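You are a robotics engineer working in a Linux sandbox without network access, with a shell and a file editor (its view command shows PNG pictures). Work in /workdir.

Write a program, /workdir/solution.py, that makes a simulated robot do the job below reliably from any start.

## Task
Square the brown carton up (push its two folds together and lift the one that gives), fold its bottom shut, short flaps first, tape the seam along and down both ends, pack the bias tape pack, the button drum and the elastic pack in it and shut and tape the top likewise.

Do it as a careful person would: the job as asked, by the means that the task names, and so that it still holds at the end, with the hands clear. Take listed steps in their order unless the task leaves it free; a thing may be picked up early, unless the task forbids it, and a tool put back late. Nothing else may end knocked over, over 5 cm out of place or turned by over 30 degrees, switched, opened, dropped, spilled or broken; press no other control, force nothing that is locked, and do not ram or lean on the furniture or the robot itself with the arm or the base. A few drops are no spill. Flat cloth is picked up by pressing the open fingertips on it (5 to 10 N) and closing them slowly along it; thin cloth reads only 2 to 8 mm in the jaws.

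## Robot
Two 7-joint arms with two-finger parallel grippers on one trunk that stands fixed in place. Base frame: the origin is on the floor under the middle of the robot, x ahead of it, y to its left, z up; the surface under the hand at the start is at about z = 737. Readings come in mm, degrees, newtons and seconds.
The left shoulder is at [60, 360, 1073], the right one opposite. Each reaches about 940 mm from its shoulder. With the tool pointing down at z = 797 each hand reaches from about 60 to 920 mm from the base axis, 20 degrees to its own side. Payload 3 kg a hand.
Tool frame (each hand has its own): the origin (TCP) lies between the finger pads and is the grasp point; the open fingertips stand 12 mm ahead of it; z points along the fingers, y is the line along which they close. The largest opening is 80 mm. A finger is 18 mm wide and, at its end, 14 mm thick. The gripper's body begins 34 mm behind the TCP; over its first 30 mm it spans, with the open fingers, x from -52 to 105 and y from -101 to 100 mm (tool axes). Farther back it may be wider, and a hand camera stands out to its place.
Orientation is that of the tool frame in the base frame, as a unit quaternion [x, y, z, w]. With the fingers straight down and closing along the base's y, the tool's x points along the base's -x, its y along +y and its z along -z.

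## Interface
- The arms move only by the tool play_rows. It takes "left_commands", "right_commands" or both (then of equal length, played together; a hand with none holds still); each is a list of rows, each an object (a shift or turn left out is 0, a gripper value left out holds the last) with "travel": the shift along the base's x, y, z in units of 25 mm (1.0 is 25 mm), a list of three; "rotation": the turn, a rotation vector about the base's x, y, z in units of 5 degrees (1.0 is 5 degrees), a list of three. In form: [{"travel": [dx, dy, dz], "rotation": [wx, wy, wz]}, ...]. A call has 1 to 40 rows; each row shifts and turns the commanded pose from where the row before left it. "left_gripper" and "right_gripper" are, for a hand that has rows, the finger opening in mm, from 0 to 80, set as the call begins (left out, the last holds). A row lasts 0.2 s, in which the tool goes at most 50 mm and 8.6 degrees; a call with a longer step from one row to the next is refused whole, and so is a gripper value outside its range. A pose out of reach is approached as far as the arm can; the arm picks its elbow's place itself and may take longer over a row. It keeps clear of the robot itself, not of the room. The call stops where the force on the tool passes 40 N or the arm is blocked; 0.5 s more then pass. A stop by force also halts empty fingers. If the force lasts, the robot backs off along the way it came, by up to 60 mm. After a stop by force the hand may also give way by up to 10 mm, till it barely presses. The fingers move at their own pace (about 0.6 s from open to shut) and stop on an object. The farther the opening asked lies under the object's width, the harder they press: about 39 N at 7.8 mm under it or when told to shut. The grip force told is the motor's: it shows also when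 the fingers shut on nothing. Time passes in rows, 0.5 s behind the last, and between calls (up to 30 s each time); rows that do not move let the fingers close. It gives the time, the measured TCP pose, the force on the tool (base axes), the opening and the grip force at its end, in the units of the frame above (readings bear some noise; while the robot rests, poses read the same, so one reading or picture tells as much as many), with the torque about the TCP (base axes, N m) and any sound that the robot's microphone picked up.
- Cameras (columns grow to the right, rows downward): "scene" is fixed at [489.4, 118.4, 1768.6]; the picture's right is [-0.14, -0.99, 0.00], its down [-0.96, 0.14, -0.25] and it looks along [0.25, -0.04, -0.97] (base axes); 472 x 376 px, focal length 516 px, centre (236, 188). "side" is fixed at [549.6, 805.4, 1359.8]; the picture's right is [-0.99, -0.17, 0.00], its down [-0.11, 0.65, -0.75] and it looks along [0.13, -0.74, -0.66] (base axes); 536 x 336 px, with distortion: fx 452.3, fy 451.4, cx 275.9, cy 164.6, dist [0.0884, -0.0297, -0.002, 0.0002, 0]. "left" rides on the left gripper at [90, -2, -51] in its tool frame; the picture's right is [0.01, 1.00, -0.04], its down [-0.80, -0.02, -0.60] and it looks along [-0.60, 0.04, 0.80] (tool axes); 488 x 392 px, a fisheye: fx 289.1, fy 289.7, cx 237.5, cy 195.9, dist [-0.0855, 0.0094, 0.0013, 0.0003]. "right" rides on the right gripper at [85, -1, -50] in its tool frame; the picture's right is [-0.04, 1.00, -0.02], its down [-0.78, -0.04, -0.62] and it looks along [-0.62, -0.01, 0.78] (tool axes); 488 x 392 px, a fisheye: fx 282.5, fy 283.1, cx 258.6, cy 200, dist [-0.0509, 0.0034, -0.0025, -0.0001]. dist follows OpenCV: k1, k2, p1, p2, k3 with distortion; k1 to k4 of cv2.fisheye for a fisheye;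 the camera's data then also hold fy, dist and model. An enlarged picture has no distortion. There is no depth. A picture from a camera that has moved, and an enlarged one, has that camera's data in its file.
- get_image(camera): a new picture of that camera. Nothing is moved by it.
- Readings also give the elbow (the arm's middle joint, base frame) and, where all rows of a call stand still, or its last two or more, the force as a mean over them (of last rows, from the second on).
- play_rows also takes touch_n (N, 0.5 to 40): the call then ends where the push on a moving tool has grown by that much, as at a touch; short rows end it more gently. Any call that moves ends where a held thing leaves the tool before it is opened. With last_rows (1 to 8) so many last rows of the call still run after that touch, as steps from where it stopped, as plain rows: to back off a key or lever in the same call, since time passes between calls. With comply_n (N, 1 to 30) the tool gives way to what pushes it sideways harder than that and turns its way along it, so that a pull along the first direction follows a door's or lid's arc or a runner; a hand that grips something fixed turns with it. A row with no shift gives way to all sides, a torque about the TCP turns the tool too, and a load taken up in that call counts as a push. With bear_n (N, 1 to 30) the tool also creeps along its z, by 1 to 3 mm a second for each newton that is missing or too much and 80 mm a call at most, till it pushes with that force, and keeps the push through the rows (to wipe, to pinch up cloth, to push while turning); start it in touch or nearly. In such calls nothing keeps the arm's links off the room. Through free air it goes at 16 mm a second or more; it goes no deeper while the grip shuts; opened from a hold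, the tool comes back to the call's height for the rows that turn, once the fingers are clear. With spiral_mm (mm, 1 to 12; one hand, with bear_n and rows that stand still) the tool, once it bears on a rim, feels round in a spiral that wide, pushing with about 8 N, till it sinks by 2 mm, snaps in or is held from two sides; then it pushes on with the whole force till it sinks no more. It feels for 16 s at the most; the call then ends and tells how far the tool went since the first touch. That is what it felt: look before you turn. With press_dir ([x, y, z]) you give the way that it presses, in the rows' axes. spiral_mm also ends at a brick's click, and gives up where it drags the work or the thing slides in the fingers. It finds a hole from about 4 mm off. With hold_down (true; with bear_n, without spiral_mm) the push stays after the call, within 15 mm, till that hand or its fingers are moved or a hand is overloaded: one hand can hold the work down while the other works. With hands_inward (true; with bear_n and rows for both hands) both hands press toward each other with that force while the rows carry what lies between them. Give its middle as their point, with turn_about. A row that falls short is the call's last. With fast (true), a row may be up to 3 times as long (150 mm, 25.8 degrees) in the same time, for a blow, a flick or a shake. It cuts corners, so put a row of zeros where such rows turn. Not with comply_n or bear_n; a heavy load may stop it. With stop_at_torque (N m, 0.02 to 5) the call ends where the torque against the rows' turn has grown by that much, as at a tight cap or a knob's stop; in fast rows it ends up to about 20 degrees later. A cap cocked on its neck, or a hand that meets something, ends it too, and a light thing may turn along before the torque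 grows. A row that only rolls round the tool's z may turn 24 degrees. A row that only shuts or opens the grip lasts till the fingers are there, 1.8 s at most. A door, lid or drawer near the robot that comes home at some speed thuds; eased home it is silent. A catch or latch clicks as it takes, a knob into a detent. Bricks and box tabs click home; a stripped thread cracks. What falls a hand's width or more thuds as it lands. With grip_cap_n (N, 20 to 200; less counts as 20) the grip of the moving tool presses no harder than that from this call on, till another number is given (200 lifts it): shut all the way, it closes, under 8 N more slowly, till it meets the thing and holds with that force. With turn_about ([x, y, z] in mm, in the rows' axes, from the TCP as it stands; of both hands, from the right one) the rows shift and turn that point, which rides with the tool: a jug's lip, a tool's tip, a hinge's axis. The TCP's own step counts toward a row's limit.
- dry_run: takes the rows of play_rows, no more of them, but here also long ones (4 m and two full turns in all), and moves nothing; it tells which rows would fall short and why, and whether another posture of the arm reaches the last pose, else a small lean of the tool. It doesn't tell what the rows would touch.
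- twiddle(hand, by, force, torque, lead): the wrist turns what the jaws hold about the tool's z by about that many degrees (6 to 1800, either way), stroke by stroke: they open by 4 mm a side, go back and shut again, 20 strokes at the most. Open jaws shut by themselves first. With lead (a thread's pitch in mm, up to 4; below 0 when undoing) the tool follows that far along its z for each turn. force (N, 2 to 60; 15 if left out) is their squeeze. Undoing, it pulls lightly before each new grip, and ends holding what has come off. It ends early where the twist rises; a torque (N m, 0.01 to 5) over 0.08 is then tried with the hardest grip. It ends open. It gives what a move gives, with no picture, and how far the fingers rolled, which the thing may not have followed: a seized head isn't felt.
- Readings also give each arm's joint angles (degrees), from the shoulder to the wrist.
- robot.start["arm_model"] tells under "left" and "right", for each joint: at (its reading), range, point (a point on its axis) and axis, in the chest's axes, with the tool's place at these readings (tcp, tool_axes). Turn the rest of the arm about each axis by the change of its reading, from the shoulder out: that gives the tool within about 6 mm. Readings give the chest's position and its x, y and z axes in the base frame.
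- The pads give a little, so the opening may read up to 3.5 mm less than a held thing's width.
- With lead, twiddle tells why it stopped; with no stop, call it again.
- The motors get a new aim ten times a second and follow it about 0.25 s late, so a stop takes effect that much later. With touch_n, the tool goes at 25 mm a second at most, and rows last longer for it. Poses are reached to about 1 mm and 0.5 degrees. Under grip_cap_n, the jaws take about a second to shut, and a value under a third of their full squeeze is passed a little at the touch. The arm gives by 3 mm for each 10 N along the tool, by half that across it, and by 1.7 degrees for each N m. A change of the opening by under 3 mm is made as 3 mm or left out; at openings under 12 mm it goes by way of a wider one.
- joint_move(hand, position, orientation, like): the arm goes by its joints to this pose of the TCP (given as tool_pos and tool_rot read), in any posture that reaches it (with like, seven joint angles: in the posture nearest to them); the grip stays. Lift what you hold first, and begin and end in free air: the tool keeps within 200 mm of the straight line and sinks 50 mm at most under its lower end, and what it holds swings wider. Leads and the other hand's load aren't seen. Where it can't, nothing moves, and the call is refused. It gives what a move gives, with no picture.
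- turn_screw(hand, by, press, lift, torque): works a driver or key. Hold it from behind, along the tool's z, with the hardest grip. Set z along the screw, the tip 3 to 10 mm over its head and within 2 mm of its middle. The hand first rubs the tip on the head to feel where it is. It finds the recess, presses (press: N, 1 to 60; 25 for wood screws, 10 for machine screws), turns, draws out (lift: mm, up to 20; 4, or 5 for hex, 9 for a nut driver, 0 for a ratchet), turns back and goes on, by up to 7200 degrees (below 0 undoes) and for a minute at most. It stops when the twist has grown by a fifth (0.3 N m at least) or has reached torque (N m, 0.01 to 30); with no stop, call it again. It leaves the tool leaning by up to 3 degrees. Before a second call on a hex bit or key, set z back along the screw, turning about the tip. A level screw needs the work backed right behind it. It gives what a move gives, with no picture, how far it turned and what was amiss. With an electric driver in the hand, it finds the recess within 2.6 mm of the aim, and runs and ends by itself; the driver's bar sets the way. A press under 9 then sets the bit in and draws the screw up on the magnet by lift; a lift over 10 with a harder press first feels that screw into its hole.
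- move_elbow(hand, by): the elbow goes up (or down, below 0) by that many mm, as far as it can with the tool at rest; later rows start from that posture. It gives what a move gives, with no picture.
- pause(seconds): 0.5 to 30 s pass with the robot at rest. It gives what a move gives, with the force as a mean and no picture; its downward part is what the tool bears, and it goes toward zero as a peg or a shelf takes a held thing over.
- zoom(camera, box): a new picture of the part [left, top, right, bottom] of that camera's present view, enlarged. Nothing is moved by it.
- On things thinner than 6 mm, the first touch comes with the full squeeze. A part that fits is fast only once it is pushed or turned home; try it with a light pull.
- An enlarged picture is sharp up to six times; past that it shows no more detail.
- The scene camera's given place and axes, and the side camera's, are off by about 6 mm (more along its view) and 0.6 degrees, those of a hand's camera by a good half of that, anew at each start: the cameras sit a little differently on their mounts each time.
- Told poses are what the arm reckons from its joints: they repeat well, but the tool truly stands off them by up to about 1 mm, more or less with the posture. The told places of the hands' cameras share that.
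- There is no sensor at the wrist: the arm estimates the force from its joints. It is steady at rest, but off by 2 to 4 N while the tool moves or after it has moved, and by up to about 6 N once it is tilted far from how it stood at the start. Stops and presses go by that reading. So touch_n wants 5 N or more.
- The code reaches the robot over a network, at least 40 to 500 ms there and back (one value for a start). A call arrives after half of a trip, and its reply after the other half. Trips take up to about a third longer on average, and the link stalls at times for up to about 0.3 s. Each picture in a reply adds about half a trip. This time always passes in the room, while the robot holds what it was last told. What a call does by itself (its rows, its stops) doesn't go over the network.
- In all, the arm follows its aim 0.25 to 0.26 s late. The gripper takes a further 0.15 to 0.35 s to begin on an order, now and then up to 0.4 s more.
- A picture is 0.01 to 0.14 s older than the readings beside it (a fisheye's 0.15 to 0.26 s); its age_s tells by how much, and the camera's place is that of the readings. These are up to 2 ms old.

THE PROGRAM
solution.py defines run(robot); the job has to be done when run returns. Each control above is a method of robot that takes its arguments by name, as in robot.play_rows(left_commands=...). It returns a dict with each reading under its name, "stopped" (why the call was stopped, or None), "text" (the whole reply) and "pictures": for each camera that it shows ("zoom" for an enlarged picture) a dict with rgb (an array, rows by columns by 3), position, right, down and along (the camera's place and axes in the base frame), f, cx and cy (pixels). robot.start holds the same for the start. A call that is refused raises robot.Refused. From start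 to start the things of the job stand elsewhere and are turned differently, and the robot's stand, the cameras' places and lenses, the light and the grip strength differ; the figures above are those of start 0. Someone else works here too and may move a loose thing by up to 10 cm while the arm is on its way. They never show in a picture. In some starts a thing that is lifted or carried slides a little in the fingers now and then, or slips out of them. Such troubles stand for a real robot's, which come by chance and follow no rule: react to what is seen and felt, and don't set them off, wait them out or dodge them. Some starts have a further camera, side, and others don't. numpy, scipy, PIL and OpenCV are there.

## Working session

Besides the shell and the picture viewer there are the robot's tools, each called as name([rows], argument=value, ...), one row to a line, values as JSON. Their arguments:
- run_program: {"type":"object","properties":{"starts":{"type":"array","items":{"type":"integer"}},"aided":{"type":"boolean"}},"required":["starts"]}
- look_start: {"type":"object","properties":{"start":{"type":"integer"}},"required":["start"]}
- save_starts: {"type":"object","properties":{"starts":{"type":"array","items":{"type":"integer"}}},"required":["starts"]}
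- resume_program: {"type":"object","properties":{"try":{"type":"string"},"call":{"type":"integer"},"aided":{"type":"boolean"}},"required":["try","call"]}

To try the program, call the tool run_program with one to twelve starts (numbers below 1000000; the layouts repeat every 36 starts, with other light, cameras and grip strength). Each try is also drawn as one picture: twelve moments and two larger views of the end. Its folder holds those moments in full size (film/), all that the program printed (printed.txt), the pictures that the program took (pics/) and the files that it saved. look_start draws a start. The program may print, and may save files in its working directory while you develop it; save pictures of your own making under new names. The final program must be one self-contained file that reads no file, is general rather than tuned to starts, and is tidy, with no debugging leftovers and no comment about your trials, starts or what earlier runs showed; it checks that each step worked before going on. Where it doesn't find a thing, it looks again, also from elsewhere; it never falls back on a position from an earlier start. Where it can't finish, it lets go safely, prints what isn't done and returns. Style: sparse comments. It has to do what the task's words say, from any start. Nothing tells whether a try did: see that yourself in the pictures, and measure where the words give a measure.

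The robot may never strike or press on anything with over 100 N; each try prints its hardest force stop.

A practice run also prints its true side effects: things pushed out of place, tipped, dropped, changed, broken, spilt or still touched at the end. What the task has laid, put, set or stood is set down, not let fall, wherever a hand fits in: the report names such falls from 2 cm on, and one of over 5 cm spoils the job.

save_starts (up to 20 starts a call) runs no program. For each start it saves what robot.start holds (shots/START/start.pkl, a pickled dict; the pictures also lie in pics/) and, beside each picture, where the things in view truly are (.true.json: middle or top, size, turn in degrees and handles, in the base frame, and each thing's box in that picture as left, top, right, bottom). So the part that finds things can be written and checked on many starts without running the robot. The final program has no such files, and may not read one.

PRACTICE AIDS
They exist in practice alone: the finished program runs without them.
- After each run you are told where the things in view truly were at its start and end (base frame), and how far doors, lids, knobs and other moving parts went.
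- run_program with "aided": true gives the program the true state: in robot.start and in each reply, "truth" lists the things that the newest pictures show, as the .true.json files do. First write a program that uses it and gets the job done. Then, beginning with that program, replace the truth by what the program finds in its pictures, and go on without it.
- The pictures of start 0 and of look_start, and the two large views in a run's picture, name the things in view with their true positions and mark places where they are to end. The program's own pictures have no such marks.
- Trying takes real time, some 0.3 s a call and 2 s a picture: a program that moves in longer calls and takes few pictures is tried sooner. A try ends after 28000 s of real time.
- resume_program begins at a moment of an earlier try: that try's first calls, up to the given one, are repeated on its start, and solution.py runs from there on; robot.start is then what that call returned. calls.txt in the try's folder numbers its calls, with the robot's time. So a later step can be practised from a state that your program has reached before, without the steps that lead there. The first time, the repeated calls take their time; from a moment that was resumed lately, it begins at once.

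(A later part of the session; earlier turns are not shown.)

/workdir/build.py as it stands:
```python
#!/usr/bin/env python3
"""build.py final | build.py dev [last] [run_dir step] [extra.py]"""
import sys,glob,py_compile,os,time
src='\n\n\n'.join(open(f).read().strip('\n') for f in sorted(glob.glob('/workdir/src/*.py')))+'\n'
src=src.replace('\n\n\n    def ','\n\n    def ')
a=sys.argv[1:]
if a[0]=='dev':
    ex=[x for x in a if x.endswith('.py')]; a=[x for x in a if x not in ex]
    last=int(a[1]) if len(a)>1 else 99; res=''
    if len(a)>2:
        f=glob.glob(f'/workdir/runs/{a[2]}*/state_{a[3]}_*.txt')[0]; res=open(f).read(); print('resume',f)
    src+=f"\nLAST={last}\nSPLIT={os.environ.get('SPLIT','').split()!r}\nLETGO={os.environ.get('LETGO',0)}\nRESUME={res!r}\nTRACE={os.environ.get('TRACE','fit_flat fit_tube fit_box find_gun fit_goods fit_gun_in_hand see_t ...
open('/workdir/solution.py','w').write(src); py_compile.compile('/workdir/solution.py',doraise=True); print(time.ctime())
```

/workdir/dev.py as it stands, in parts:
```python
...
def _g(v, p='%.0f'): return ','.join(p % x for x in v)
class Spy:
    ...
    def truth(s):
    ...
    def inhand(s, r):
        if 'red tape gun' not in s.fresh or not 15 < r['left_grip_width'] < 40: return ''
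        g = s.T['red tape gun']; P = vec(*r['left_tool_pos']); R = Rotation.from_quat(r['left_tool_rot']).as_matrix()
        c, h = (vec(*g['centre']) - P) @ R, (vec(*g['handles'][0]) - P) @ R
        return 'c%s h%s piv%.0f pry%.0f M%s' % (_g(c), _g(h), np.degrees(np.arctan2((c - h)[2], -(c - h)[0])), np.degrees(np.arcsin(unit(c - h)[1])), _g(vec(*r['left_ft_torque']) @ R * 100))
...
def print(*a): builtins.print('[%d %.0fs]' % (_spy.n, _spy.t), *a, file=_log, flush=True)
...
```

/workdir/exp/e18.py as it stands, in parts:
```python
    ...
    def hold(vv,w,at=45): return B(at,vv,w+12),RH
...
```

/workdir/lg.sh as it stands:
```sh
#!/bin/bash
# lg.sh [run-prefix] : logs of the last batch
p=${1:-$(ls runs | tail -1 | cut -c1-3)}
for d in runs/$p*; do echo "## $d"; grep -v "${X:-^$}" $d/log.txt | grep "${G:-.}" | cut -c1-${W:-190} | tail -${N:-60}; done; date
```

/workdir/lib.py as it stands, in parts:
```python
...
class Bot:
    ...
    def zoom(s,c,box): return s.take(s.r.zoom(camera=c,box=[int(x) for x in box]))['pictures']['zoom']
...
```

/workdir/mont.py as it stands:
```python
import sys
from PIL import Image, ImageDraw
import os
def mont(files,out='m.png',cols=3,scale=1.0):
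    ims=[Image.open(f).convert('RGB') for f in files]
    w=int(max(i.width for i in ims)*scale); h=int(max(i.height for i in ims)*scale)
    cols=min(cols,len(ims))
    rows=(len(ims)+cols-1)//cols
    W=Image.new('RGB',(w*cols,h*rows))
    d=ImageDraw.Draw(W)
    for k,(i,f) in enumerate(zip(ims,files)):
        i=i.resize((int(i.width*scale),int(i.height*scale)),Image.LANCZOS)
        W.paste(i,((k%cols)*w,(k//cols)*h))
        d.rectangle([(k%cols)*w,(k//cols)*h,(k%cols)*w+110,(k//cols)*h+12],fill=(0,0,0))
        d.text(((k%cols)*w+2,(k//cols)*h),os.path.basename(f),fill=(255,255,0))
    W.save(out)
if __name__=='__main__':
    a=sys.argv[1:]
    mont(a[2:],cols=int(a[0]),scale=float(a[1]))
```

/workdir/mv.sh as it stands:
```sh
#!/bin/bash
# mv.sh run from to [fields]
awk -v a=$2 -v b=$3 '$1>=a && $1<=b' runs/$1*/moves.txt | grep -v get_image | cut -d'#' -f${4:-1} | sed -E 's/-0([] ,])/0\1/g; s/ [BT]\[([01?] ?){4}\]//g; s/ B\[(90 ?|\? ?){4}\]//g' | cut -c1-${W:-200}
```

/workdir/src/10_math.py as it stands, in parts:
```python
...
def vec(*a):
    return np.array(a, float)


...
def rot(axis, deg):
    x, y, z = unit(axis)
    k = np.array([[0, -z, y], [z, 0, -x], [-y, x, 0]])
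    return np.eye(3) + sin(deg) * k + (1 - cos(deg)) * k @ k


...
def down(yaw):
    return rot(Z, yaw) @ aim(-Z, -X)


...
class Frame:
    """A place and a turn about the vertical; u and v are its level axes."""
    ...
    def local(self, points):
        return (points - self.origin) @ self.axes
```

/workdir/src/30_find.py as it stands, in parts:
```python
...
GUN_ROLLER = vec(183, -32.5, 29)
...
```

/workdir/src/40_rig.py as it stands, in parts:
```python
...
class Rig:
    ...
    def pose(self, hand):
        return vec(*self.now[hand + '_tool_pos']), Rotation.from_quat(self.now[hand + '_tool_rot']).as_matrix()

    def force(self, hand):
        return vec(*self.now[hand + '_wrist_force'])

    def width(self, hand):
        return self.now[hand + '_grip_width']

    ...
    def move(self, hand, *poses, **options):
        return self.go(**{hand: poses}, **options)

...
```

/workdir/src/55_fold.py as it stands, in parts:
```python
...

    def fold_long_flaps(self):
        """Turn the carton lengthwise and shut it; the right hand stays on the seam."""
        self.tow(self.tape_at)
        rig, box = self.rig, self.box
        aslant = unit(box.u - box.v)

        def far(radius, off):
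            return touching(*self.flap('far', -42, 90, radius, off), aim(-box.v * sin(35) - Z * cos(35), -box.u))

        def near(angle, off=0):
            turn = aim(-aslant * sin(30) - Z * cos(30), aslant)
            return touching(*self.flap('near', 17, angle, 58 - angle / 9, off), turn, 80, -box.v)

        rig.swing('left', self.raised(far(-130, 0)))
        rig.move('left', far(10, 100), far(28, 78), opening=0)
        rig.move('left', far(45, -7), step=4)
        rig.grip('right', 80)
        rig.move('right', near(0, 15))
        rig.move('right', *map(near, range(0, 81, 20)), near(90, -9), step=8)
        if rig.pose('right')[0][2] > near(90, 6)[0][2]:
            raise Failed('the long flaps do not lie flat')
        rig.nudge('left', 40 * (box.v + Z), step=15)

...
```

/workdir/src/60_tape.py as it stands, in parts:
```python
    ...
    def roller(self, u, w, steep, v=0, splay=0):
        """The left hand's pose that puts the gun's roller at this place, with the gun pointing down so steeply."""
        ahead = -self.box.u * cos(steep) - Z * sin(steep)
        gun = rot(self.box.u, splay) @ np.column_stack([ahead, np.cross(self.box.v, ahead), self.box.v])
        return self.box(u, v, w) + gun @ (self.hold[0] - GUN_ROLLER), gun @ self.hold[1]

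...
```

```bash
cd /workdir && ./lg.sh; W=200 ./mv.sh 049 105 175 1,4 | sed -E 's/fold_long_flaps/flf/; s/ T\[[^]]*\]//'
```

```text
## runs/049_start37
[114 226s] done 5 fold the long bottom flaps W87 B[90 90 90 90] T[0 -0 -3 5] box 529,55,873 y10 t90 
[118 232s]    fit_box (531.5,48.4,9.9,920.0) 1.05 ~ W87 B[90 90 90 90] T[0 -0 -2 4] box 529,54,873 y10 t90
[123 239s]    find_gun (544.7,369.0,20.2,747.0) ~ tape 578,400,776 y20 t0 | tape 610,-323,774 y-122 t0 | button 553,-251,775 y112 t0 | elastic 667,-256,773 y54 t0
[161 308s] heard 3 0
[167 320s] >> return_gun heard: thud | stopped in row 5 (left hand): the held thing left the tool
[167 320s] FAILED 6 tape the bottom Slipped('stopped in row 5 (left hand): the held thing left the tool; the commanded pose is now the measured one') W88 B[89 89 51 53] T[? -0 2 ?] box 602,-
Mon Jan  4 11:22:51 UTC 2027
107 tow L 548,328,1047 F0,-1,-2 w22 R 620,-12,986 F3,-2,-2 w3 W87 B[84 89 0 43] box 530,50,874 y10 t90  # 
108 flf L 453,242,1047 F0,0,0 w22 R 620,-13,986 F3,-2,-2 w3 W87 B[84 89 0 43] box 530,50,874 y10 t90  # 
109 flf L 481,87,1022 F-1,1,0 w0 R 620,-13,986 F2,-1,-2 w3 W87 B[84 89 0 43] box 530,50,874 y10 t90  # 
110 flf L 484,69,942 F0,0,15 w0 R 620,-13,986 F1,0,-1 w3 W88 B[90 90 0 90] box 530,50,873 y10 t90  # 
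111 flf L 484,69,942 F0,0,14 w0 R 619,-13,986 F2,0,-1 w80 W88 B[90 90 0 90] box 530,50,873 y10 t90  # 
112 flf L 484,69,942 F0,0,14 w0 R 597,-16,989 F1,1,2 w80 W88 B[90 90 0 90] box 530,50,873 y10 t90  # 
113 flf L 483,71,942 F-3,6,14 w0 R 576,62,940 F-4,-8,18 w80 W87 box 529,52,873 y10 t90  # 
114 flf L 476,108,976 F-1,1,-1 w0 R 575,64,940 F-4,-2,17 w80 W87 box 529,55,873 y10 t90  # 
115 tape L 456,226,1027 F-1,-1,-1 w0 R 576,64,940 F-3,0,18 w80 W87 box 529,54,873 y10 t90  # 
116 tape L 493,262,987 F0,0,2 w0 R 576,64,940 F-3,-1,18 w80 W87 box 529,54,873 y10 t90  # 
119 tape L 568,359,1096 F-1,-1,0 w0 R 576,64,940 F-4,-1,18 w80 W87 box 529,54,873 y10 t90  # 
120 fetch_gun L 568,359,1096 F-2,0,0 w56 R 576,64,940 F-3,-1,18 w80 W87 box 529,54,873 y10 t90  # 
121 fetch_gun L 547,370,909 F-1,-1,2 w56 R 576,64,940 F-3,-1,18 w80 W87 box 529,54,873 y10 t90  # 
124 fetch_gun L 544,369,824 F0,1,2 w56 R 576,64,940 F-4,-1,18 w80 W87 box 529,54,873 y10 t90  # 
125 fetch_gun L 544,369,780 F0,-1,2 w56 R 576,64,940 F-3,-1,17 w80 W87 box 529,54,873 y10 t90  # 
126 fetch_gun L 545,369,780 F0,0,1 w22 R 576,64,940 F-3,-1,18 w80 W87 box 529,54,873 y10 t90  # c-40,18,17 h49,1,-12 piv18 pry11 M22,5,2
127 fetch_gun L 544,368,929 F-2,0,-4 w22 R 576,64,940 F-3,-1,17 w80 W87 box 529,54,873 y10 t90  # c-39,18,19 h49,1,-13 piv20 pry11 M34,10,15
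128 roll L 436,282,1039 F-1,0,-5 w22 R 576,64,940 F-3,-1,17 w80 W87 box 529,54,873 y10 t90  # c-39,18,19 h49,1,-14 piv20 pry10 M33,24,26
129 roll L 440,265,1048 F0,0,-5 w22 R 576,64,940 F-3,-1,17 w80 W87 box 530,54,873 y10 t90  # c-39,17,18 h49,0,-13 piv20 pry10 M3,52,-22
130 roll L 460,150,1047 F-1,2,-4 w22 R 576,64,940 F-3,-1,17 w80 W87 box 530,54,873 y10 t90  # c-44,17,9 h49,0,-2 piv6 pry11 M14,43,-8
131 roll L 457,166,1048 F-1,0,-5 w22 R 576,64,940 F-3,-2,18 w80 W87 box 530,54,873 y10 t90  # c-44,17,9 h50,0,-2 piv6 pry10 M17,46,-6
132 roll L 417,160,1148 F0,-1,-5 w22 R 576,64,940 F-2,-1,17 w80 W87 box 530,54,873 y10 t90  # c-44,17,9 h49,0,-1 piv6 pry10 M-8,52,5
135 roll L 356,23,1150 F-1,0,-4 w22 R 576,64,940 F-3,-1,17 w80 W87 box 530,54,873 y10 t90  # c-43,18,8 h49,0,-1 piv6 pry11 M-2,39,-12
136 roll L 367,24,1091 F-1,0,-5 w22 R 576,64,940 F-2,0,16 w80 W87 box 530,54,873 y10 t90  # c-44,17,8 h50,0,-2 piv6 pry10 M37,60,-3
137 roll L 375,26,1055 F-2,0,-3 w22 R 576,64,940 F-3,0,17 w80 W87 box 530,54,873 y10 t90  # c-44,17,9 h50,0,-1 piv6 pry10 M23,52,-7
138 roll L 396,30,1054 F-5,0,-5 w22 R 577,64,940 F-2,0,16 w80 W87 box 530,54,873 y10 t90  # c-44,18,9 h49,0,-1 piv6 pry11 M8,68,-79
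139 roll L 395,30,1108 F-4,-1,-6 w22 R 577,64,940 F-2,-1,17 w80 W87 box 530,54,873 y10 t90  # c-44,17,9 h49,-1,-1 piv6 pry11 M-14,50,-54
140 roll L 397,30,1118 F-3,-1,-3 w22 R 577,64,940 F-2,0,17 w80 W87 box 530,54,873 y10 t90  # c-44,18,9 h49,-1,-2 piv7 pry11 M-6,52,-27
141 roll L 386,28,1122 F-1,0,-4 w22 R 577,64,940 F-2,-1,16 w80 W87 box 530,54,873 y10 t90  # c-44,18,9 h49,-1,-1 piv6 pry12 M-29,68,-42
142 roll L 383,27,1118 F-4,0,0 w24 R 577,64,940 F-1,0,16 w80 W87 box 530,54,873 y10 t90 heard: rip # c-43,22,8 h48,-5,-1 piv6 pry17 M3,21,-65
143 roll L 373,26,1108 F-5,-1,-5 w25 R 577,64,940 F-1,0,16 w80 W87 box 530,54,873 y10 t90 heard: rip # c-42,24,8 h47,-8,-1 piv6 pry20 M30,41,-75
144 roll L 416,33,1106 F-7,0,-3 w30 R 577,64,940 F0,0,16 w80 W87 box 531,54,873 y10 t90  # c-39,34,7 h42,-16,1 piv4 pry32 M24,51,-98
145 tape L 418,34,1106 F-2,1,-5 w24 R 576,64,959 F1,1,3 w80 W87 B[89 89 71 69] box 584,63,873 y11 t90 heard: rip # c-49,23,8 h42,-5,1 piv4 pry17 M15,51,-48
146 tape L 418,34,1107 F-2,1,-5 w23 R 570,-2,961 F2,1,5 w80 W87 B[89 89 65 74] box 598,9,873 y-15 t90  # c-52,19,7 h41,-1,1 piv3 pry13 M19,53,-52
147 tape L 418,34,1107 F-2,2,-5 w22 R 570,-1,940 F-1,2,18 w80 W87 box 598,8,873 y-15 t90  # c-52,19,7 h41,-2,1 piv4 pry13 M22,54,-55
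148 roll L 520,52,1111 F-8,-2,-3 w30 R 570,-1,940 F-1,2,18 w80 W87 box 598,7,873 y-15 t90  # c-46,37,-2 h33,-13,9 piv-8 pry32 M28,55,-109
149 roll L 576,62,1115 F-7,1,-4 w32 R 571,-1,940 F0,0,19 w80 W87 box 598,7,873 y-15 t90  # c-45,39,-10 h29,-13,17 piv-20 pry34 M12,51,-98
150 roll L 636,72,1119 F-2,0,-5 w22 R 570,-2,940 F0,0,19 w80 W87 box 598,7,873 y-16 t90  # c-65,17,-3 h27,0,13 piv-10 pry10 M14,75,-18
151 roll L 700,83,1109 F-4,-1,-4 w22 R 570,-2,940 F0,0,20 w80 W87 box 598,7,873 y-16 t90  # c-65,17,-3 h27,0,14 piv-10 pry10 M27,84,6
152 roll L 756,93,1077 F-1,-1,-5 w22 R 570,-2,940 F0,0,20 w80 W87 box 598,7,873 y-16 t90  # c-65,18,-2 h27,0,14 piv-10 pry11 M-52,89,16
153 roll L 766,95,1079 F-2,-1,-5 w22 R 570,-2,940 F0,-1,20 w80 W87 box 598,7,873 y-16 t90  # c-65,18,-2 h27,1,14 piv-10 pry10 M-43,68,21
154 roll L 781,98,1072 F-1,-1,-5 w22 R 570,-2,940 F0,0,19 w80 W87 box 598,7,873 y-15 t90  # c-65,18,-2 h27,0,13 piv-10 pry11 M-29,56,20
155 roll L 784,98,1058 F0,-2,-4 w22 R 570,-2,940 F0,0,19 w80 W87 box 598,7,873 y-15 t90  # c-65,18,-2 h27,0,14 piv-10 pry11 M-26,62,10
156 roll L 781,97,1050 F0,0,-4 w22 R 570,-2,940 F0,0,19 w80 W87 box 598,7,873 y-15 t90  # c-66,17,-3 h27,0,14 piv-10 pry10 M-20,61,19
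157 roll L 773,96,1047 F0,0,-5 w22 R 570,-2,940 F0,0,19 w80 W87 box 598,7,873 y-15 t90  # c-65,17,-3 h27,0,14 piv-10 pry10 M-42,61,3
158 roll L 773,96,1008 F-1,-1,-5 w22 R 570,-2,940 F0,0,19 w80 W87 box 598,7,873 y-15 t90  # c-65,18,-2 h27,0,14 piv-10 pry11 M-34,40,15
159 roll L 778,97,1014 F-1,0,-5 w22 R 570,-2,940 F0,0,19 w80 W87 box 598,7,873 y-15 t90  # c-65,18,-2 h27,0,14 piv-10 pry11 M-28,55,16
160 roll L 760,93,1041 F0,0,-6 w22 R 570,-2,940 F1,0,18 w80 W87 box 598,7,873 y-15 t90  # c-65,17,-2 h27,0,13 piv-10 pry10 M-22,69,-2
161 roll L 740,90,1046 F1,-2,-5 w22 R 570,-2,940 F1,0,19 w80 W87 box 598,7,873 y-15 t90  # c-65,18,-2 h27,0,14 piv-10 pry11 M-2,51,9
162 tape L 741,90,1047 F0,-2,-4 w22 R 569,-2,963 F2,-1,3 w80 W88 B[89 89 63 73] box 598,8,873 y-16 t90  # c-65,17,-2 h27,0,14 piv-10 pry10 M1,46,-8
163 tape L 741,91,1046 F0,-1,-4 w22 R 595,-150,1048 F2,0,0 w80 W88 B[89 89 51 53] box 602,-16,873 y-21 t90  # c-65,17,-2 h28,0,14 piv-9 pry10 M-4,67,1
164 roll L 695,83,1152 F0,0,-5 w22 R 596,-149,1047 F1,-1,1 w80 W88 B[89 89 51 53] box 602,-16,873 y-21 t90  # c-65,17,-2 h27,0,14 piv-10 pry10 M20,51,1
165 roll L 440,266,1152 F-1,0,-4 w22 R 596,-149,1047 F1,0,0 w80 W88 B[89 89 51 53] box 602,-16,873 y-21 t90  # c-65,18,-2 h27,0,14 piv-10 pry11 M17,54,-14
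166 roll L 437,284,1038 F-1,0,-3 w22 R 596,-150,1047 F1,-1,2 w80 W88 B[89 89 51 53] box 602,-16,873 y-21 t90  # c-27,18,68 h22,0,-12 piv58 pry11 M19,24,0
167 return_gun L 482,320,993 F-2,-1,1 w0 R 595,-150,1048 F0,0,2 w80 W88 B[89 89 51 53] box 602,-16,873 y-21 t90 heard: thud | stopped in row 5 (left hand): the held thing left the tool # 
```

View /workdir/runs/049_start37/film.png

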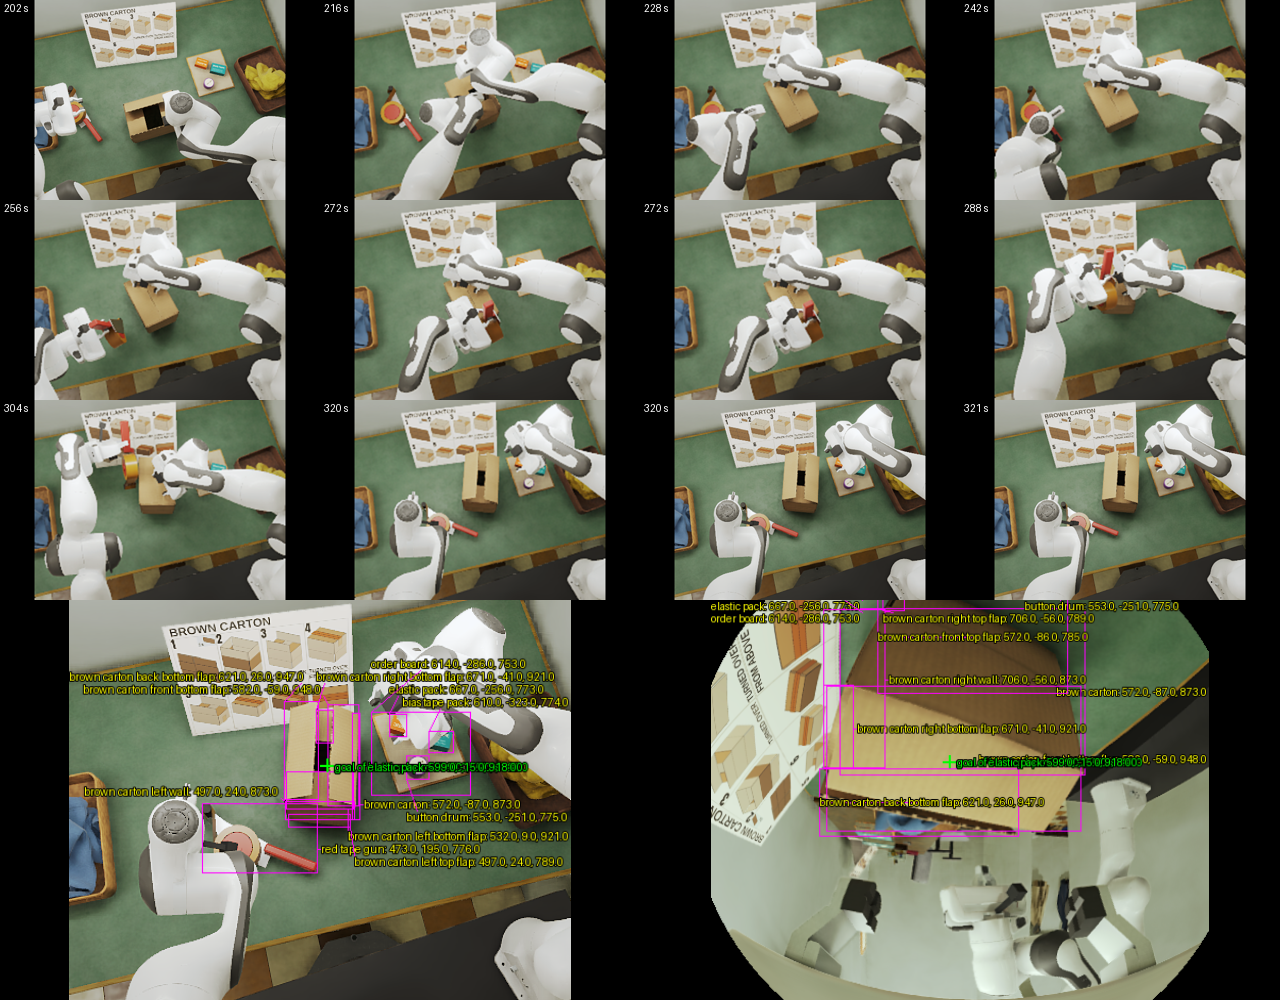

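```bash
cd /workdir && ls runs/049_start37/pics | grep png; ls exp; ls runs/00[1-9]*/pics | grep -i "zoom.png\|runs" | head -40
```

```text
151_left.png
156_left.png
169_left.png
207_scene.png
208_left.png
209_right.png
e1.py
e10.py
e11.py
e12.py
e13.py
e14.py
e15.py
e16.py
e17.py
e18.py
e19.py
e2.py
e20.py
e21.py
e22.py
e23.py
e24.py
e25.py
e3.py
e4.py
e5.py
e6.py
e7.py
e8.py
e9.py
g1.py
g2.py
g3.py
gst.py
s1.py
runs/002_start0/pics:
001_zoom.png
002_zoom.png
005_zoom.png
006_zoom.png
runs/004_start0/pics:
002_zoom.png
027_zoom.png
037_zoom.png
runs/005_start0/pics:
003_zoom.png
005_zoom.png
007_zoom.png
010_zoom.png
013_zoom.png
014_zoom.png
041_zoom.png
051_zoom.png
runs/006_start0/pics:
runs/007_start0/pics:
runs/008_start0/pics:
025_zoom.png
027_zoom.png
030_zoom.png
032_zoom.png
runs/009_start0/pics:
025_zoom.png
031_zoom.png
032_zoom.png
036_zoom.png
037_zoom.png
051_zoom.png
052_zoom.png
```

```bash
cd /workdir && python3 mont.py 3 1 runs/049_start37/pics/156_left.png runs/049_start37/pics/169_left.png runs/002_start0/pics/00[1256]_zoom.png; grep -l "steep\|roller\|gun" exp/e*.py
```

```text
exp/e11.py
exp/e14.py
exp/e15.py
exp/e16.py
exp/e19.py
exp/e2.py
exp/e20.py
exp/e21.py
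exp/e22.py
exp/e5.py
exp/e6.py
exp/e7.py
```

View /workdir/m.png

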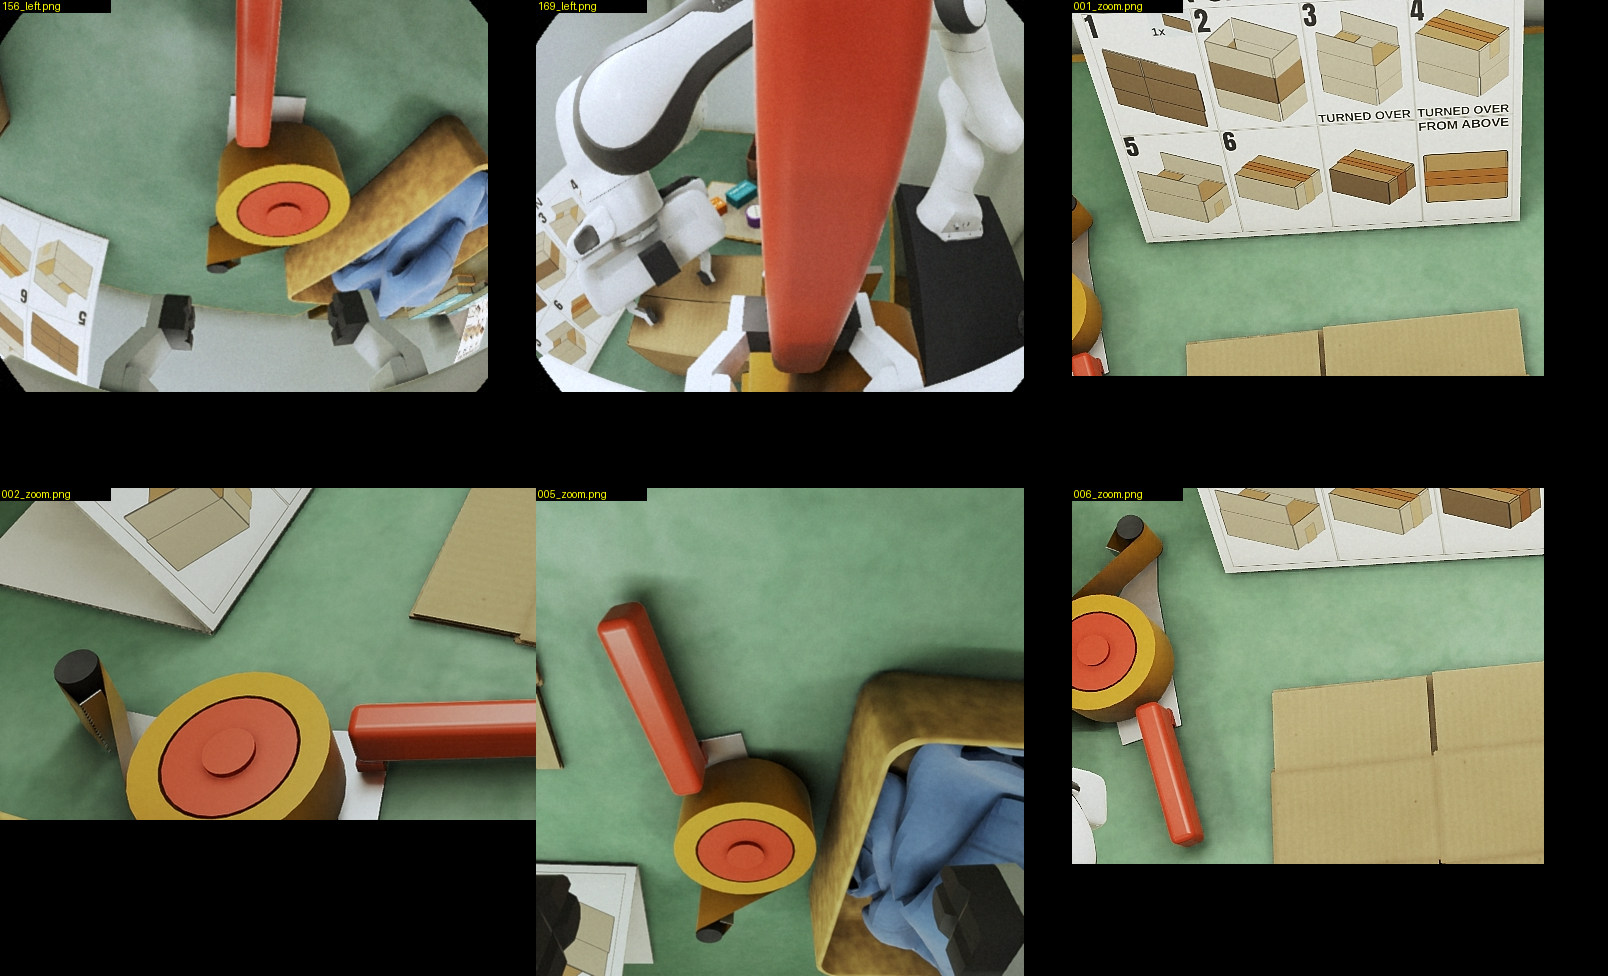

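```bash
cd /workdir && grep -l snap runs/0[0-3]*/printed.txt; cat exp/e22.py | head -60; f=$(grep -l snap runs/0[0-3]*/printed.txt | tail -1); cut -c1-170 $f | head -70
```

```text
def run(robot):
    b=Bot(robot); c=V(568.5,103.5,910); u=unit(V(98,20.1,0)); v=np.cross(Z,u)
    def B(a,bb,w): return c+u*a+v*bb+Z*w
    A=np.array([u,v,Z])
    def st(t):
        print(t,'roller',A@(b.pos('left')+b.R('left')@ROLLER-c),'F',A@b.F('left'),'M%.2f'%(b.M('left')@v),'FR',A@b.F('right'),b.w('left'))
    def g(a,w,phi,vv=0): return gunpose(B(a,vv,w),phi,v)
    for p in ((145,-58,45),(165,-58,55),(185,-58,65),(200,-58,72),(215,-58,80),(230,-58,85)):
        b.mv('left',*g(*p),step=8,turn=5,still=2); st(p)
    b.by('right',Z*30,still=2); b.sync()
    R=down(12); P=V(816,498,737+33)+rot(Z,12)@V(-42,-18,0)
    b.mv('left',[g(180,60,85,100),g(20,70,80,170),(V(620,430,1060),down(10)),(P+Z*150,R)]); b.mv('left',P+Z*10,step=20); b.mv('left',P-Z*1,step=4); b.st('down'); b.mv('left',g=50,still=4); b.mv('left',P+Z*150); b.pic('left'); print(b.T['red tape gun'])
    b.pic('side'); cc,uu=boxc(b); c[:2]=cc[:2]; u=unit(uu*V(1,1,0)); v=np.cross(Z,u); print(c,u*100)
    def two(h,gap,roll,pitch,du=0):
        out=[]
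        for s in (1,-1):
            x=-Z*cs(roll)-u*sn(roll); R=rot(u,s*pitch)@zx(-s*v,x)
            out.append((touch_at(B(du,s*(79+gap),h-173),s*v,R,50),R))
        return out
    def go2(*ps,**k): return b.go(left=[p[0] for p in ps],right=[p[1] for p in ps],**k)
    for h,p in zip(HANDS,two(230,100,0,40)):
        print(p[1][:,2]); jmv(b,h,*p,q7=-130)
    go2(two(113,20,0,40),step=25,lg=50,rg=50); b.pic('scene'); b.st('near'); print(b.q('left'),b.q('right'))
    go2(two(113,-6,0,40),step=6); b.st('press')
    go2(two(150,-6,0,30),two(195,-6,10,0),two(195,-6,90,0),step=20); b.pic('scene'); b.st('90'); print(b.q('left'),b.q('right')); zat(b,'scene',c+Z*130,130)
    go2(two(175,-6,170,0),two(120,-6,180,30),two(75,-6,180,40),step=20); b.pic('scene'); b.st('180'); print(b.q('left'),b.q('right'))
    go2(two(65,-6,180,40),step=4); b.st('down')
    go2(two(65,25,180,40),step=8); b.st('rel')
    go2(two(230,100,180,40)); b.pic('scene'); b.pic('left'); b.pic('right'); b.st('away')
    for t in b.T.values():
        if 'wall' in t['name']: print({k:v for k,v in t.items() if k in('name','centre','now')})
```

```bash
cd /workdir && grep -l snap runs/0[0-3]*/*.txt; for f in $(grep -l "rip" runs/0[0-3]*/log.txt); do echo "## $f"; grep -i "roller\|heard" $f | cut -c1-130 | sed -E 's/ +/ /g; s/FR.*\]//' | head -${NN:-34} | tr '\n' ';' | cut -c1-1900; echo; done 2>/dev/null | tail -12
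```

```text
runs/023_start0/log.txt
runs/027_start0/log.txt
runs/028_start0/log.txt
runs/029_start0/log.txt
runs/030_start0/log.txt
runs/038_start37/state_5_132.txt
## runs/024_start0/log.txt

## runs/027_start0/log.txt
near roller [-139.2 1.5 -49.1] F [ 5.4 -1. -1.9] M-0.22 ;(-120, -50, 85) roller [-125.5 0.6 -50.1] F [-0.8 -0. -1.2] M0.45 ; >> heard: rip;(-120, -20, 85) roller [-125.3 1.2 -20.4] F [-0. -0.5 -3.5] M0.41 ; >> heard: rip;(-120, 3, 85) roller [-125.2 1.1 2.9] F [ 1.6 -0.8 -2.9] M0.33 ;(-119, 12, 85) roller [-119.9 0.5 12.6] F [ 2.6 -2.7 -3.4] M-0.08 ;(-114, 18, 90) roller [-113.7 -0. 18.8] F [ 4.4 -2.4 -1. ] M-0.25 ; >> heard: rip;(-100, 18, 95) roller [-99.5 0.7 19.6] F [ 5. -2.6 2.9] M-0.39 ; >> heard: rip;(-95, 14, 100) roller [-91.9 0.2 19.5] F [ 6.3 -1.4 11.1] M-0.88 ; >> heard: rip;(-70, 13, 100) roller [-67.6 -0.5 19.5] F [ 2.2 -1.8 11.2] M-0.78 ; >> heard: rip;(-50, 13, 100) roller [-47.3 -0.9 19.5] F [ 2.2 -2.8 12.3] M-0.78 ; >> heard: rip;(-10, 13, 100) roller [-7.9 -0.5 19.3] F [ 2.2 -1.6 10.9] M-0.84 ; >> heard: rip, rip;(40, 13, 95) roller [42.3 -0.2 19.4] F [ 1. -2. 12.5] M-0.66 ; >> heard: rip;(80, 13, 90) roller [81.7 -0.1 19.7] F [ 3.1 -1.3 12.5] M-0.55 ; >> heard: rip;(108, 14, 80) roller [106.4 -0.2 19.7] F [ 2.5 -0.7 13. ] M0.02 ;(108, 14, 60) roller [104.8 0.3 19.4] F [ 4.5 -1.4 9.1] M0.22 ;(110, 15, 40) roller [106.8 0.6 18.6] F [ 2.7 -1.5 5.8] M0.50 ;(118, 12, 40) roller [114.6 1.4 18.3] F [ 3.2 -1.8 6.3] M0.63 ;(121, 4, 40) roller [117.4 0.8 16.1] F [ 7.2 -1.9 15. ] M1.03 ;(120, -10, 40) roller [113.9 0.8 0.9] F [ 6.8 -1.9 13.5] M1.27 ; >> heard: rip;(120, -30, 40) roller [112.7 0.4 -17.2] F [ 7. -2.3 13.4] M1.69 ; >> heard: rip;(120, -50, 40) roller [111. 0.5 -35.2] F [ 6.1 -1.9 16.4] M2.08 ;(124, -55, 50) roller [112. 0.2 -39.4]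 F [ 8.2 -1.7 16.9] M2.44 ;

## runs/028_start0/log.txt
(108, 14, 60) roller [106. 0.1 18.8] F [ 5.7 -0.8 19.3] M0.72  21.9;(110, 15, 40) roller [105.7 0.3 16.2] F [ 1.7 -1. 8.2] M0.88  22.2;(120, 17, 40) roller [119.9 0.5 14.6] F [ 5. -1.9 4.4] M0.19  22.2;(131, 14, 38) roller [132.3 1.2 7.2] F [ 4.2 -1.3 -2.8] M-0.35  21.9;(133, 0, 38) roller [134.7 1.3 -6.5] F [ 4.4 -1.6 -0.1] M-0.46  21.9;(130, -8, 38) roller [131.3 1. -15.4] F [ 6.3 -1.7 -1. ] M-0.40  21.9; >> heard: rip;(122, -10, 38) roller [127.6 1.7 -18.2] F [10. -2.4 -0.6] M-0.98  21.9; >> heard: rip;(122, -30, 38) roller [127.1 2.6 -37.7] F [ 9.1 -2.6 0. ] M-1.01  21.9;(122, -50, 38) roller [127.2 2.2 -57.8] F [ 8. -0.9 0.4] M-0.93  21.9;(124, -55, 50) roller [131. 2.5 -60.3] F [16. -1.5 -0.5] M-0.90  21.9;(130, -62, 60) roller [141.3 3.2 -60.9] F [23.1 -1. 11.5] M-1.08  22.2;(135, -70, 70) roller [148. 2.1 -60.5] F [ 6.1 -1. -3.3] M-0.29  22.2; >> heard: snap;(138, -80, 80) roller [139.2 -0.1 -78.8] F [6.6 0.1 1. ] M-0.21  22.2;(145, -90, 85) roller [146.3 0.5 -89.2] F [ 8.7 0.4 -0.1] M-0.30  21.9;(170, -80, 85) roller [170.7 0.4 -79.3] F [ 3.7 -1. -1.7] M-0.15  21.9;(220, 0, 85) roller [220.5 -0.7 0.9] F [ 3.9 -0.6 -3.1] M-0.23  21.9;

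## runs/031_start0/log.txt

## runs/032_start0/log.txt
```

```bash
cd /workdir && for r in 023 029 030; do echo "## $r"; grep -i "roller\|heard" runs/${r}_start0/log.txt | cut -c1-130 | sed -E 's/ +/ /g; s/FR.*\]//' | head -30 | tr '\n' ';' | cut -c1-1300; echo; done; python3 - <<'E'
from PIL import Image
im=Image.open('/workdir/runs/049_start37/pics/207_scene.png').crop((200,110,340,260)).resize((560,600),Image.BICUBIC); im.save('/workdir/m2.png')
E
```

```text
## 023
 >> heard: rip;(-10, 13, 100) roller [-10.1 -0.6 15.3] F [-2.1 2.7 13.7] M-1.00 22.5 box [ 0.5 -77.2 -46. ]; >> heard: rip, rip;(40, 13, 95) roller [40.7 -0.7 15.9] F [-1.3 2.1 15.1] M-0.77 22.5 box [ 0.5 -77.2 -46. ]; >> heard: rip;(80, 13, 90) roller [79.6 -1.3 16.6] F [ 0.5 2.7 18.6] M-0.61 22.8 box [ 0.5 -77.2 -46. ]; >> heard: rip;(104, 14, 80) roller [96.8 -0.9 17.8] F [-0.9 3. 18.6] M0.59 21.9 box [ 1.6 -76.3 -46. ];(106, 14, 60) roller [97.2 0.1 17.5] F [0.9 1.8 8.2] M0.93 21.9 box [ 0.6 -76.2 -46. ];(110, 15, 38) roller [105.5 0.5 17.3] F [ 1.8 4. -1.8] M0.43 21.9 box [ 0.6 -76.2 -46. ];(118, 12, 38) roller [113.4 -0.3 16. ] F [4.4 2.1 1.5] M0.62 21.9 box [ 0.6 -76.2 -46. ];(123, 4, 38) roller [119.5 1.7 4.2] F [ 3.3 2.8 -6.3] M-0.15 21.9 box [ -6.4 -75.7 -46. ];(123, -10, 36) roller [119.6 1.6 -8.8] F [ 3.1 3.8 -5.9] M-0.19 21.9 box [ -6.4 -75.7 -46. ];(120, -30, 34) roller [116.8 1.2 -28.9] F [ 3.2 1.4 -4.9] M-0.05 21.9 box [ -9.5 -76.5 -46. ];(117, -50, 34) roller [113.6 0.5 -48.9] F [ 3.1 3. -7.3] M-0.05 21.9 box [-12.5 -76.4 -46. ];(117, -50, 45) roller [113. 0.3 -50. ] F [ 3.9 2.9 -7. ] M-0.11 21.9 box [-13.5 -76.3 -46. ];(117, -50, 55) roller [113.2 0.5 -51.2] F [ 3.5 0.8 -6.3] M-0.05 21.9 box [-15.4 -76.2 -46. ];(117, -50, 65) roller [111.7 1.1 -52.1] F [ 3.8 2.6

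## 029
(145, -58, 45) roller [139.6 0.8 -56.7] F [ 3.4 -0.6 -2.7] M-0.36  21.9;(165, -58, 55) roller [159.4 0.5 -57. ] F [ 5.2 -1.8 -2.2] M-0.41  21.9;(185, -58, 65) roller [179. 0.1 -58.3] F [ 4.5 -1.1 -2.4] M-0.25  21.9;(200, -58, 72) roller [193.8 0.6 -58.8] F [ 5.8 -2.4 -2.6] M-0.28  21.9;(215, -58, 80) roller [209.3 0.9 -59.2] F [ 6.8 -0.4 -2.2] M-0.22  21.9; >> heard: snap;(230, -58, 85) roller [225.3 -0.6 -59.3] F [ 4. -1.1 -3.5] M-0.23  21.9;

## 030
(145, -58, 45) roller [139.6 0.8 -56.7] F [ 3.4 -0.6 -2.7] M-0.36  21.9;(165, -58, 55) roller [159.4 0.5 -57. ] F [ 5.2 -1.8 -2.2] M-0.41  21.9;(185, -58, 65) roller [179. 0.1 -58.3] F [ 4.5 -1.1 -2.4] M-0.25  21.9;(200, -58, 72) roller [193.8 0.6 -58.8] F [ 5.8 -2.4 -2.6] M-0.28  21.9;(215, -58, 80) roller [209.1 0.2 -59.1] F [ 6.2 -0.7 -2.2] M-0.22  21.9; >> heard: snap;(230, -58, 85) roller [224.1 0.1 -59.1] F [ 4.3 -1. -3.6] M-0.24  21.9;
```

View /workdir/m2.png

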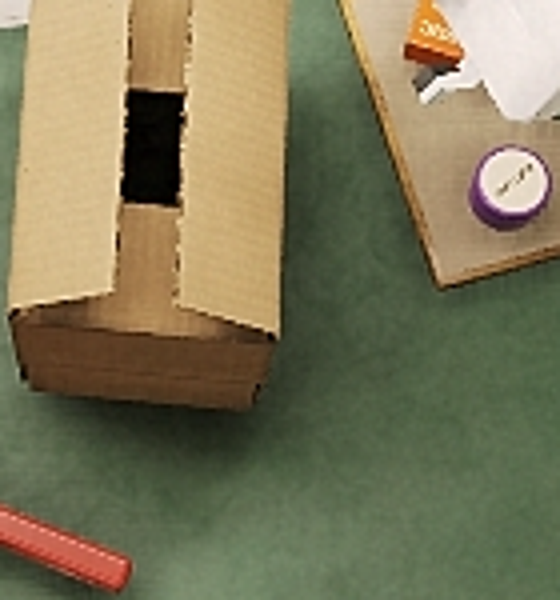

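```bash
cd /workdir && sed -n 130,136p runs/049_start37/calls.txt | cut -c1-100; cat > exp/t0.py <<'E'
def tsetup(job, box=(529.5,54,10,919.5)):
    global rl, rig, st
    rig=job.rig; job.box=Frame(*box); job.hold=vec(0,0,33),rot(Y,-8)@down(0)
    def st(t):
        P,R=rig.pose('left'); G=R@job.hold[1].T; b=job.box
        snd=rig.heard; rig.heard=''
        print(t,'r',_g(b.local(P+G@(GUN_ROLLER-job.hold[0]))),'F',_g(rig.force('left')@b.axes,'%.1f'),'M%.2f'%(vec(*rig.now['left_ft_torque'])@b.v),'w',rig.width('left'),_spy.inhand(rig.now).split(' M')[0].split(' h')[-1],'rip'*snd.count('rip'),'SNAP'*snd.count('snap'),_spy.truth().split('box')[-1].split(' t9')[0])
    def rl(*ps,**k):
        for p in ps: rig.move('left',job.roller(*p),**{'step':6,'turn':5,'still':2,**k}); st(p)
E
cat > exp/t1.py <<'E'
def extra(job):
    tsetup(job)
    rl((-165,45,90),(-150,-14,95),(-142,-90,95),step=20)
    rl((-130,-90,95),(-122,-90,95),(-122,-65,95),(-118,-65,95),(-118,-40,95),(-110,-40,95),(-110,-15,95),(-110,-50,95),(-98,-50,95),(-98,-15,95),(-150,-15,95),(-150,60,95,60))
    job.rig.robot.zoom(camera='scene',box=[190,150,310,250])
E
./build.py dev 6 049 6 exp/t0.py exp/t1.py
```

```text
130 259.0 s play_rows
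131 259.8 s play_rows
132 261.6 s play_rows
133 262.7 s pause
134 262.8 s get_image
135 265.0 s play_rows
136 266.3 s play_rows
resume /workdir/runs/049_start37/state_6_114.txt
Mon Jan  4 11:24:23 2027
```

resume_program(try="049_start37", call=132, aided=true)

```text
start 37: the program ran to its end; ended at 292 s after 16 calls; force stops 0; side effects: post carton back bottom is still touched; post carton front bottom is still touched; tape gun is still touched; picture: runs/050_start37/film.png
truly, at the start (base frame, mm): brown carton middle [611.0, 144.0, 749.0], turned -97.0 degrees; bias tape pack middle [610.0, -323.0, 774.0], turned -122.0 degrees; brown carton inside top [567.0, 149.0, 825.0], turned -97.0 degrees; button drum middle [553.0, -251.0, 775.0], turned 112.0 degrees; elastic pack middle [667.0, -256.0, 773.0], turned 54.0 degrees; red tape gun middle [578.0, 400.0, 776.0], turned 20.0 degrees; brown carton left wall middle [615.0, 178.0, 755.0], turned to 2.0 degrees (shut 90.0, open 0.0); brown carton left bottom flap middle [531.0, 188.0, 755.0], turned to 0.0 degrees (shut 90.0, open 0.0); brown carton left top flap middle [700.0, 169.0, 755.0], turned to 0.0 degrees (shut 90.0, open 0.0); brown carton front bottom flap middle [523.0, 154.0, 749.0], turned to 0.0 degrees (shut 90.0, open 0.0); brown carton front top flap middle [700.0, 133.0, 749.0], turned to 0.0 degrees (shut 90.0, open 0.0); order board middle [614.0, -286.0, 753.0], turned -92.0 degrees; brown carton back wall middle [594.0, -5.0, 758.0], turned to 178.0 degrees (shut 90.0, open 0.0); brown carton back bottom flap middle [506.0, 5.0, 758.0], turned to 0.0 degrees (shut 90.0, open 0.0); carton leaflet middle [874.0, 40.0, 880.0], turned -100.0 degrees; small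 yellow t-shirt middle [473.0, -529.0, 797.0], its own corners (two of the hem, then the upper outer ends) [[484.0, -608.0, 767.0], [470.0, -536.0, 767.0], [568.0, -473.0, 767.0], [401.0, -590.0, 767.0]], the middle of its top edge [490.0, -444.0, 771.0], 20% lying open
truly, at the end (base frame, mm): brown carton middle [540.0, -22.0, 873.0], turned 10.0 degrees; bias tape pack middle [610.0, -323.0, 774.0], turned -122.0 degrees; brown carton inside top [527.0, 53.0, 918.0], turned 10.0 degrees; button drum middle [553.0, -251.0, 775.0], turned 112.0 degrees; elastic pack middle [667.0, -256.0, 773.0], turned 54.0 degrees; brown carton right bottom flap middle [602.0, 68.0, 920.0], turned to 90.0 degrees (shut 90.0, open 0.0); brown carton back bottom flap middle [527.0, 93.0, 924.0], turned to 90.3 degrees (shut 90.0, open 0.0); brown carton front bottom flap middle [534.0, 15.0, 924.0], turned to 90.3 degrees (shut 90.0, open 0.0); red tape gun middle [310.0, 79.0, 1109.0], turned 36.0 degrees; brown carton right wall middle [640.0, 73.0, 873.0], turned to 87.4 degrees (shut 90.0, open 0.0); brown carton back wall middle [520.0, 130.0, 873.0], turned to 92.6 degrees (shut 90.0, open 0.0); brown carton left bottom flap middle [458.0, 40.0, 920.0], turned to 90.0 degrees (shut 90.0, open 0.0); brown carton right top flap middle [640.0, 73.0, 788.0], turned to -0.1 degrees (shut 90.0, open 0.0); brown carton left wall middle [420.0, 35.0, 873.0], turned to 87.4 degrees (shut 90.0, open 0.0); brown carton back top flap middle [521.0, 128.0, 785.0], turned to 3.7 degrees (shut 90.0, open 0.0); brown carton front top flap middle [540.0, -23.0, 785.0], turned to -1.8 degrees (shut 90.0, open 0.0)
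truly, parts that move: brown carton left wall turns from 90 (shut) to 0 (open) degrees: 2 at the start, 2 to 87.5 on the way, 87.4 at the end; brown carton left bottom flap turns from 90 (shut) to 0 (open) degrees: 0 at the start, 0 to 90 on the way, 90 at the end; brown carton left top flap turns from 90 (shut) to 0 (open) degrees: 0 at the start, 0 to 0 on the way, 0 at the end; brown carton front bottom flap turns from 90 (shut) to 0 (open) degrees: 0 at the start, -0.4 to 90.3 on the way, 90.3 at the end; brown carton front top flap turns from 90 (shut) to 0 (open) degrees: 0 at the start, -2.8 to 1.1 on the way, -1.8 at the end; brown carton back wall turns from 90 (shut) to 0 (open) degrees: 178 at the start, 92.5 to 178 on the way, 92.6 at the end; brown carton back bottom flap turns from 90 (shut) to 0 (open) degrees: 0 at the start, 0 to 90.3 on the way, 90.3 at the end; brown carton right bottom flap turns from 90 (shut) to 0 (open) degrees: 88.5 at the start, 88.5 to 90 on the way, 90 at the end
```

```bash
cd /workdir && ./lg.sh; ls runs/050*/pics
```

```text
## runs/050_start37
[114 262s] DIVERGED left [476.9 109.5 976.6] [ 417.2  160.  1147.9]
[115 264s] (-165, 45, 90) r -165,-0,44 F -0.9,-0.7,-5.2 M0.06 w 22.1 49,0,-2 piv7 pry10    530,54,873 y10
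[116 266s] (-150, -14, 95) r -151,1,-15 F -1.1,-0.1,-4.8 M0.04 w 22.1 50,0,-1 piv6 pry10    530,54,873 y10
[117 268s] (-142, -90, 95) r -142,-0,-91 F -1.3,-1.0,-3.2 M0.01 w 22.1 49,0,-1 piv6 pry10    530,54,873 y10
[118 269s] (-130, -90, 95) r -129,0,-91 F -1.0,-0.6,-5.2 M0.24 w 22.1 49,-0,-2 piv6 pry11    530,54,873 y10
[119 271s] (-122, -90, 95) r -126,0,-92 F -5.5,-0.0,-4.0 M0.57 w 22.1 50,-1,-2 piv6 pry11    530,54,873 y10
[120 273s] (-122, -65, 95) r -125,-0,-67 F -4.7,-0.2,-5.3 M0.53 w 22.1 49,-1,-1 piv6 pry11    530,54,873 y10
[121 274s] (-118, -65, 95) r -122,-0,-66 F -4.9,0.0,-3.3 M0.58 w 22.4 49,-2,-1 piv6 pry12    530,54,873 y10
[122 276s] (-118, -40, 95) r -121,-0,-42 F -4.2,-0.1,-4.8 M0.57 w 22.4 49,-2,-2 piv6 pry12    530,54,873 y10
[123 277s] (-110, -40, 95) r -115,0,-42 F -4.7,-0.9,-5.9 M0.74 w 22.9 48,-3,-1 piv6 pry14    530,54,873 y10
[124 279s] (-110, -15, 95) r -114,0,-17 F -2.9,1.4,-6.2 M0.66 w 22.9 48,-3,-1 piv6 pry14    530,54,873 y10
[125 281s] (-110, -50, 95) r -114,-0,-52 F -2.9,-0.3,-4.1 M0.55 w 23.1 48,-3,-1 piv5 pry14    530,54,873 y10
[126 283s] (-98, -50, 95) r -103,-0,-52 F -6.1,-0.1,-4.6 M0.77 w 24.2 48,-6,-1 piv6 pry17    530,54,873 y10
[127 285s] (-98, -15, 95) r -103,0,-17 F -4.2,0.5,-5.3 M0.77 w 24.2 47,-6,-1 piv6 pry18    530,54,873 y10
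[128 288s] (-150, -15, 95) r -150,0,-16 F 0.0,-1.7,-3.5 M0.09 w 22.1 46,-0,-1 piv6 pry11    530,54,873 y10
[129 292s] (-150, 60, 95, 60) r -150,61,59 F -0.3,0.5,-4.2 M0.25 w 22.1 46,0,-1 piv6 pry11    530,54,873 y10
[130 292s] END real 64 s
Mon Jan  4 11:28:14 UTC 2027
186_zoom.json
186_zoom.png
```

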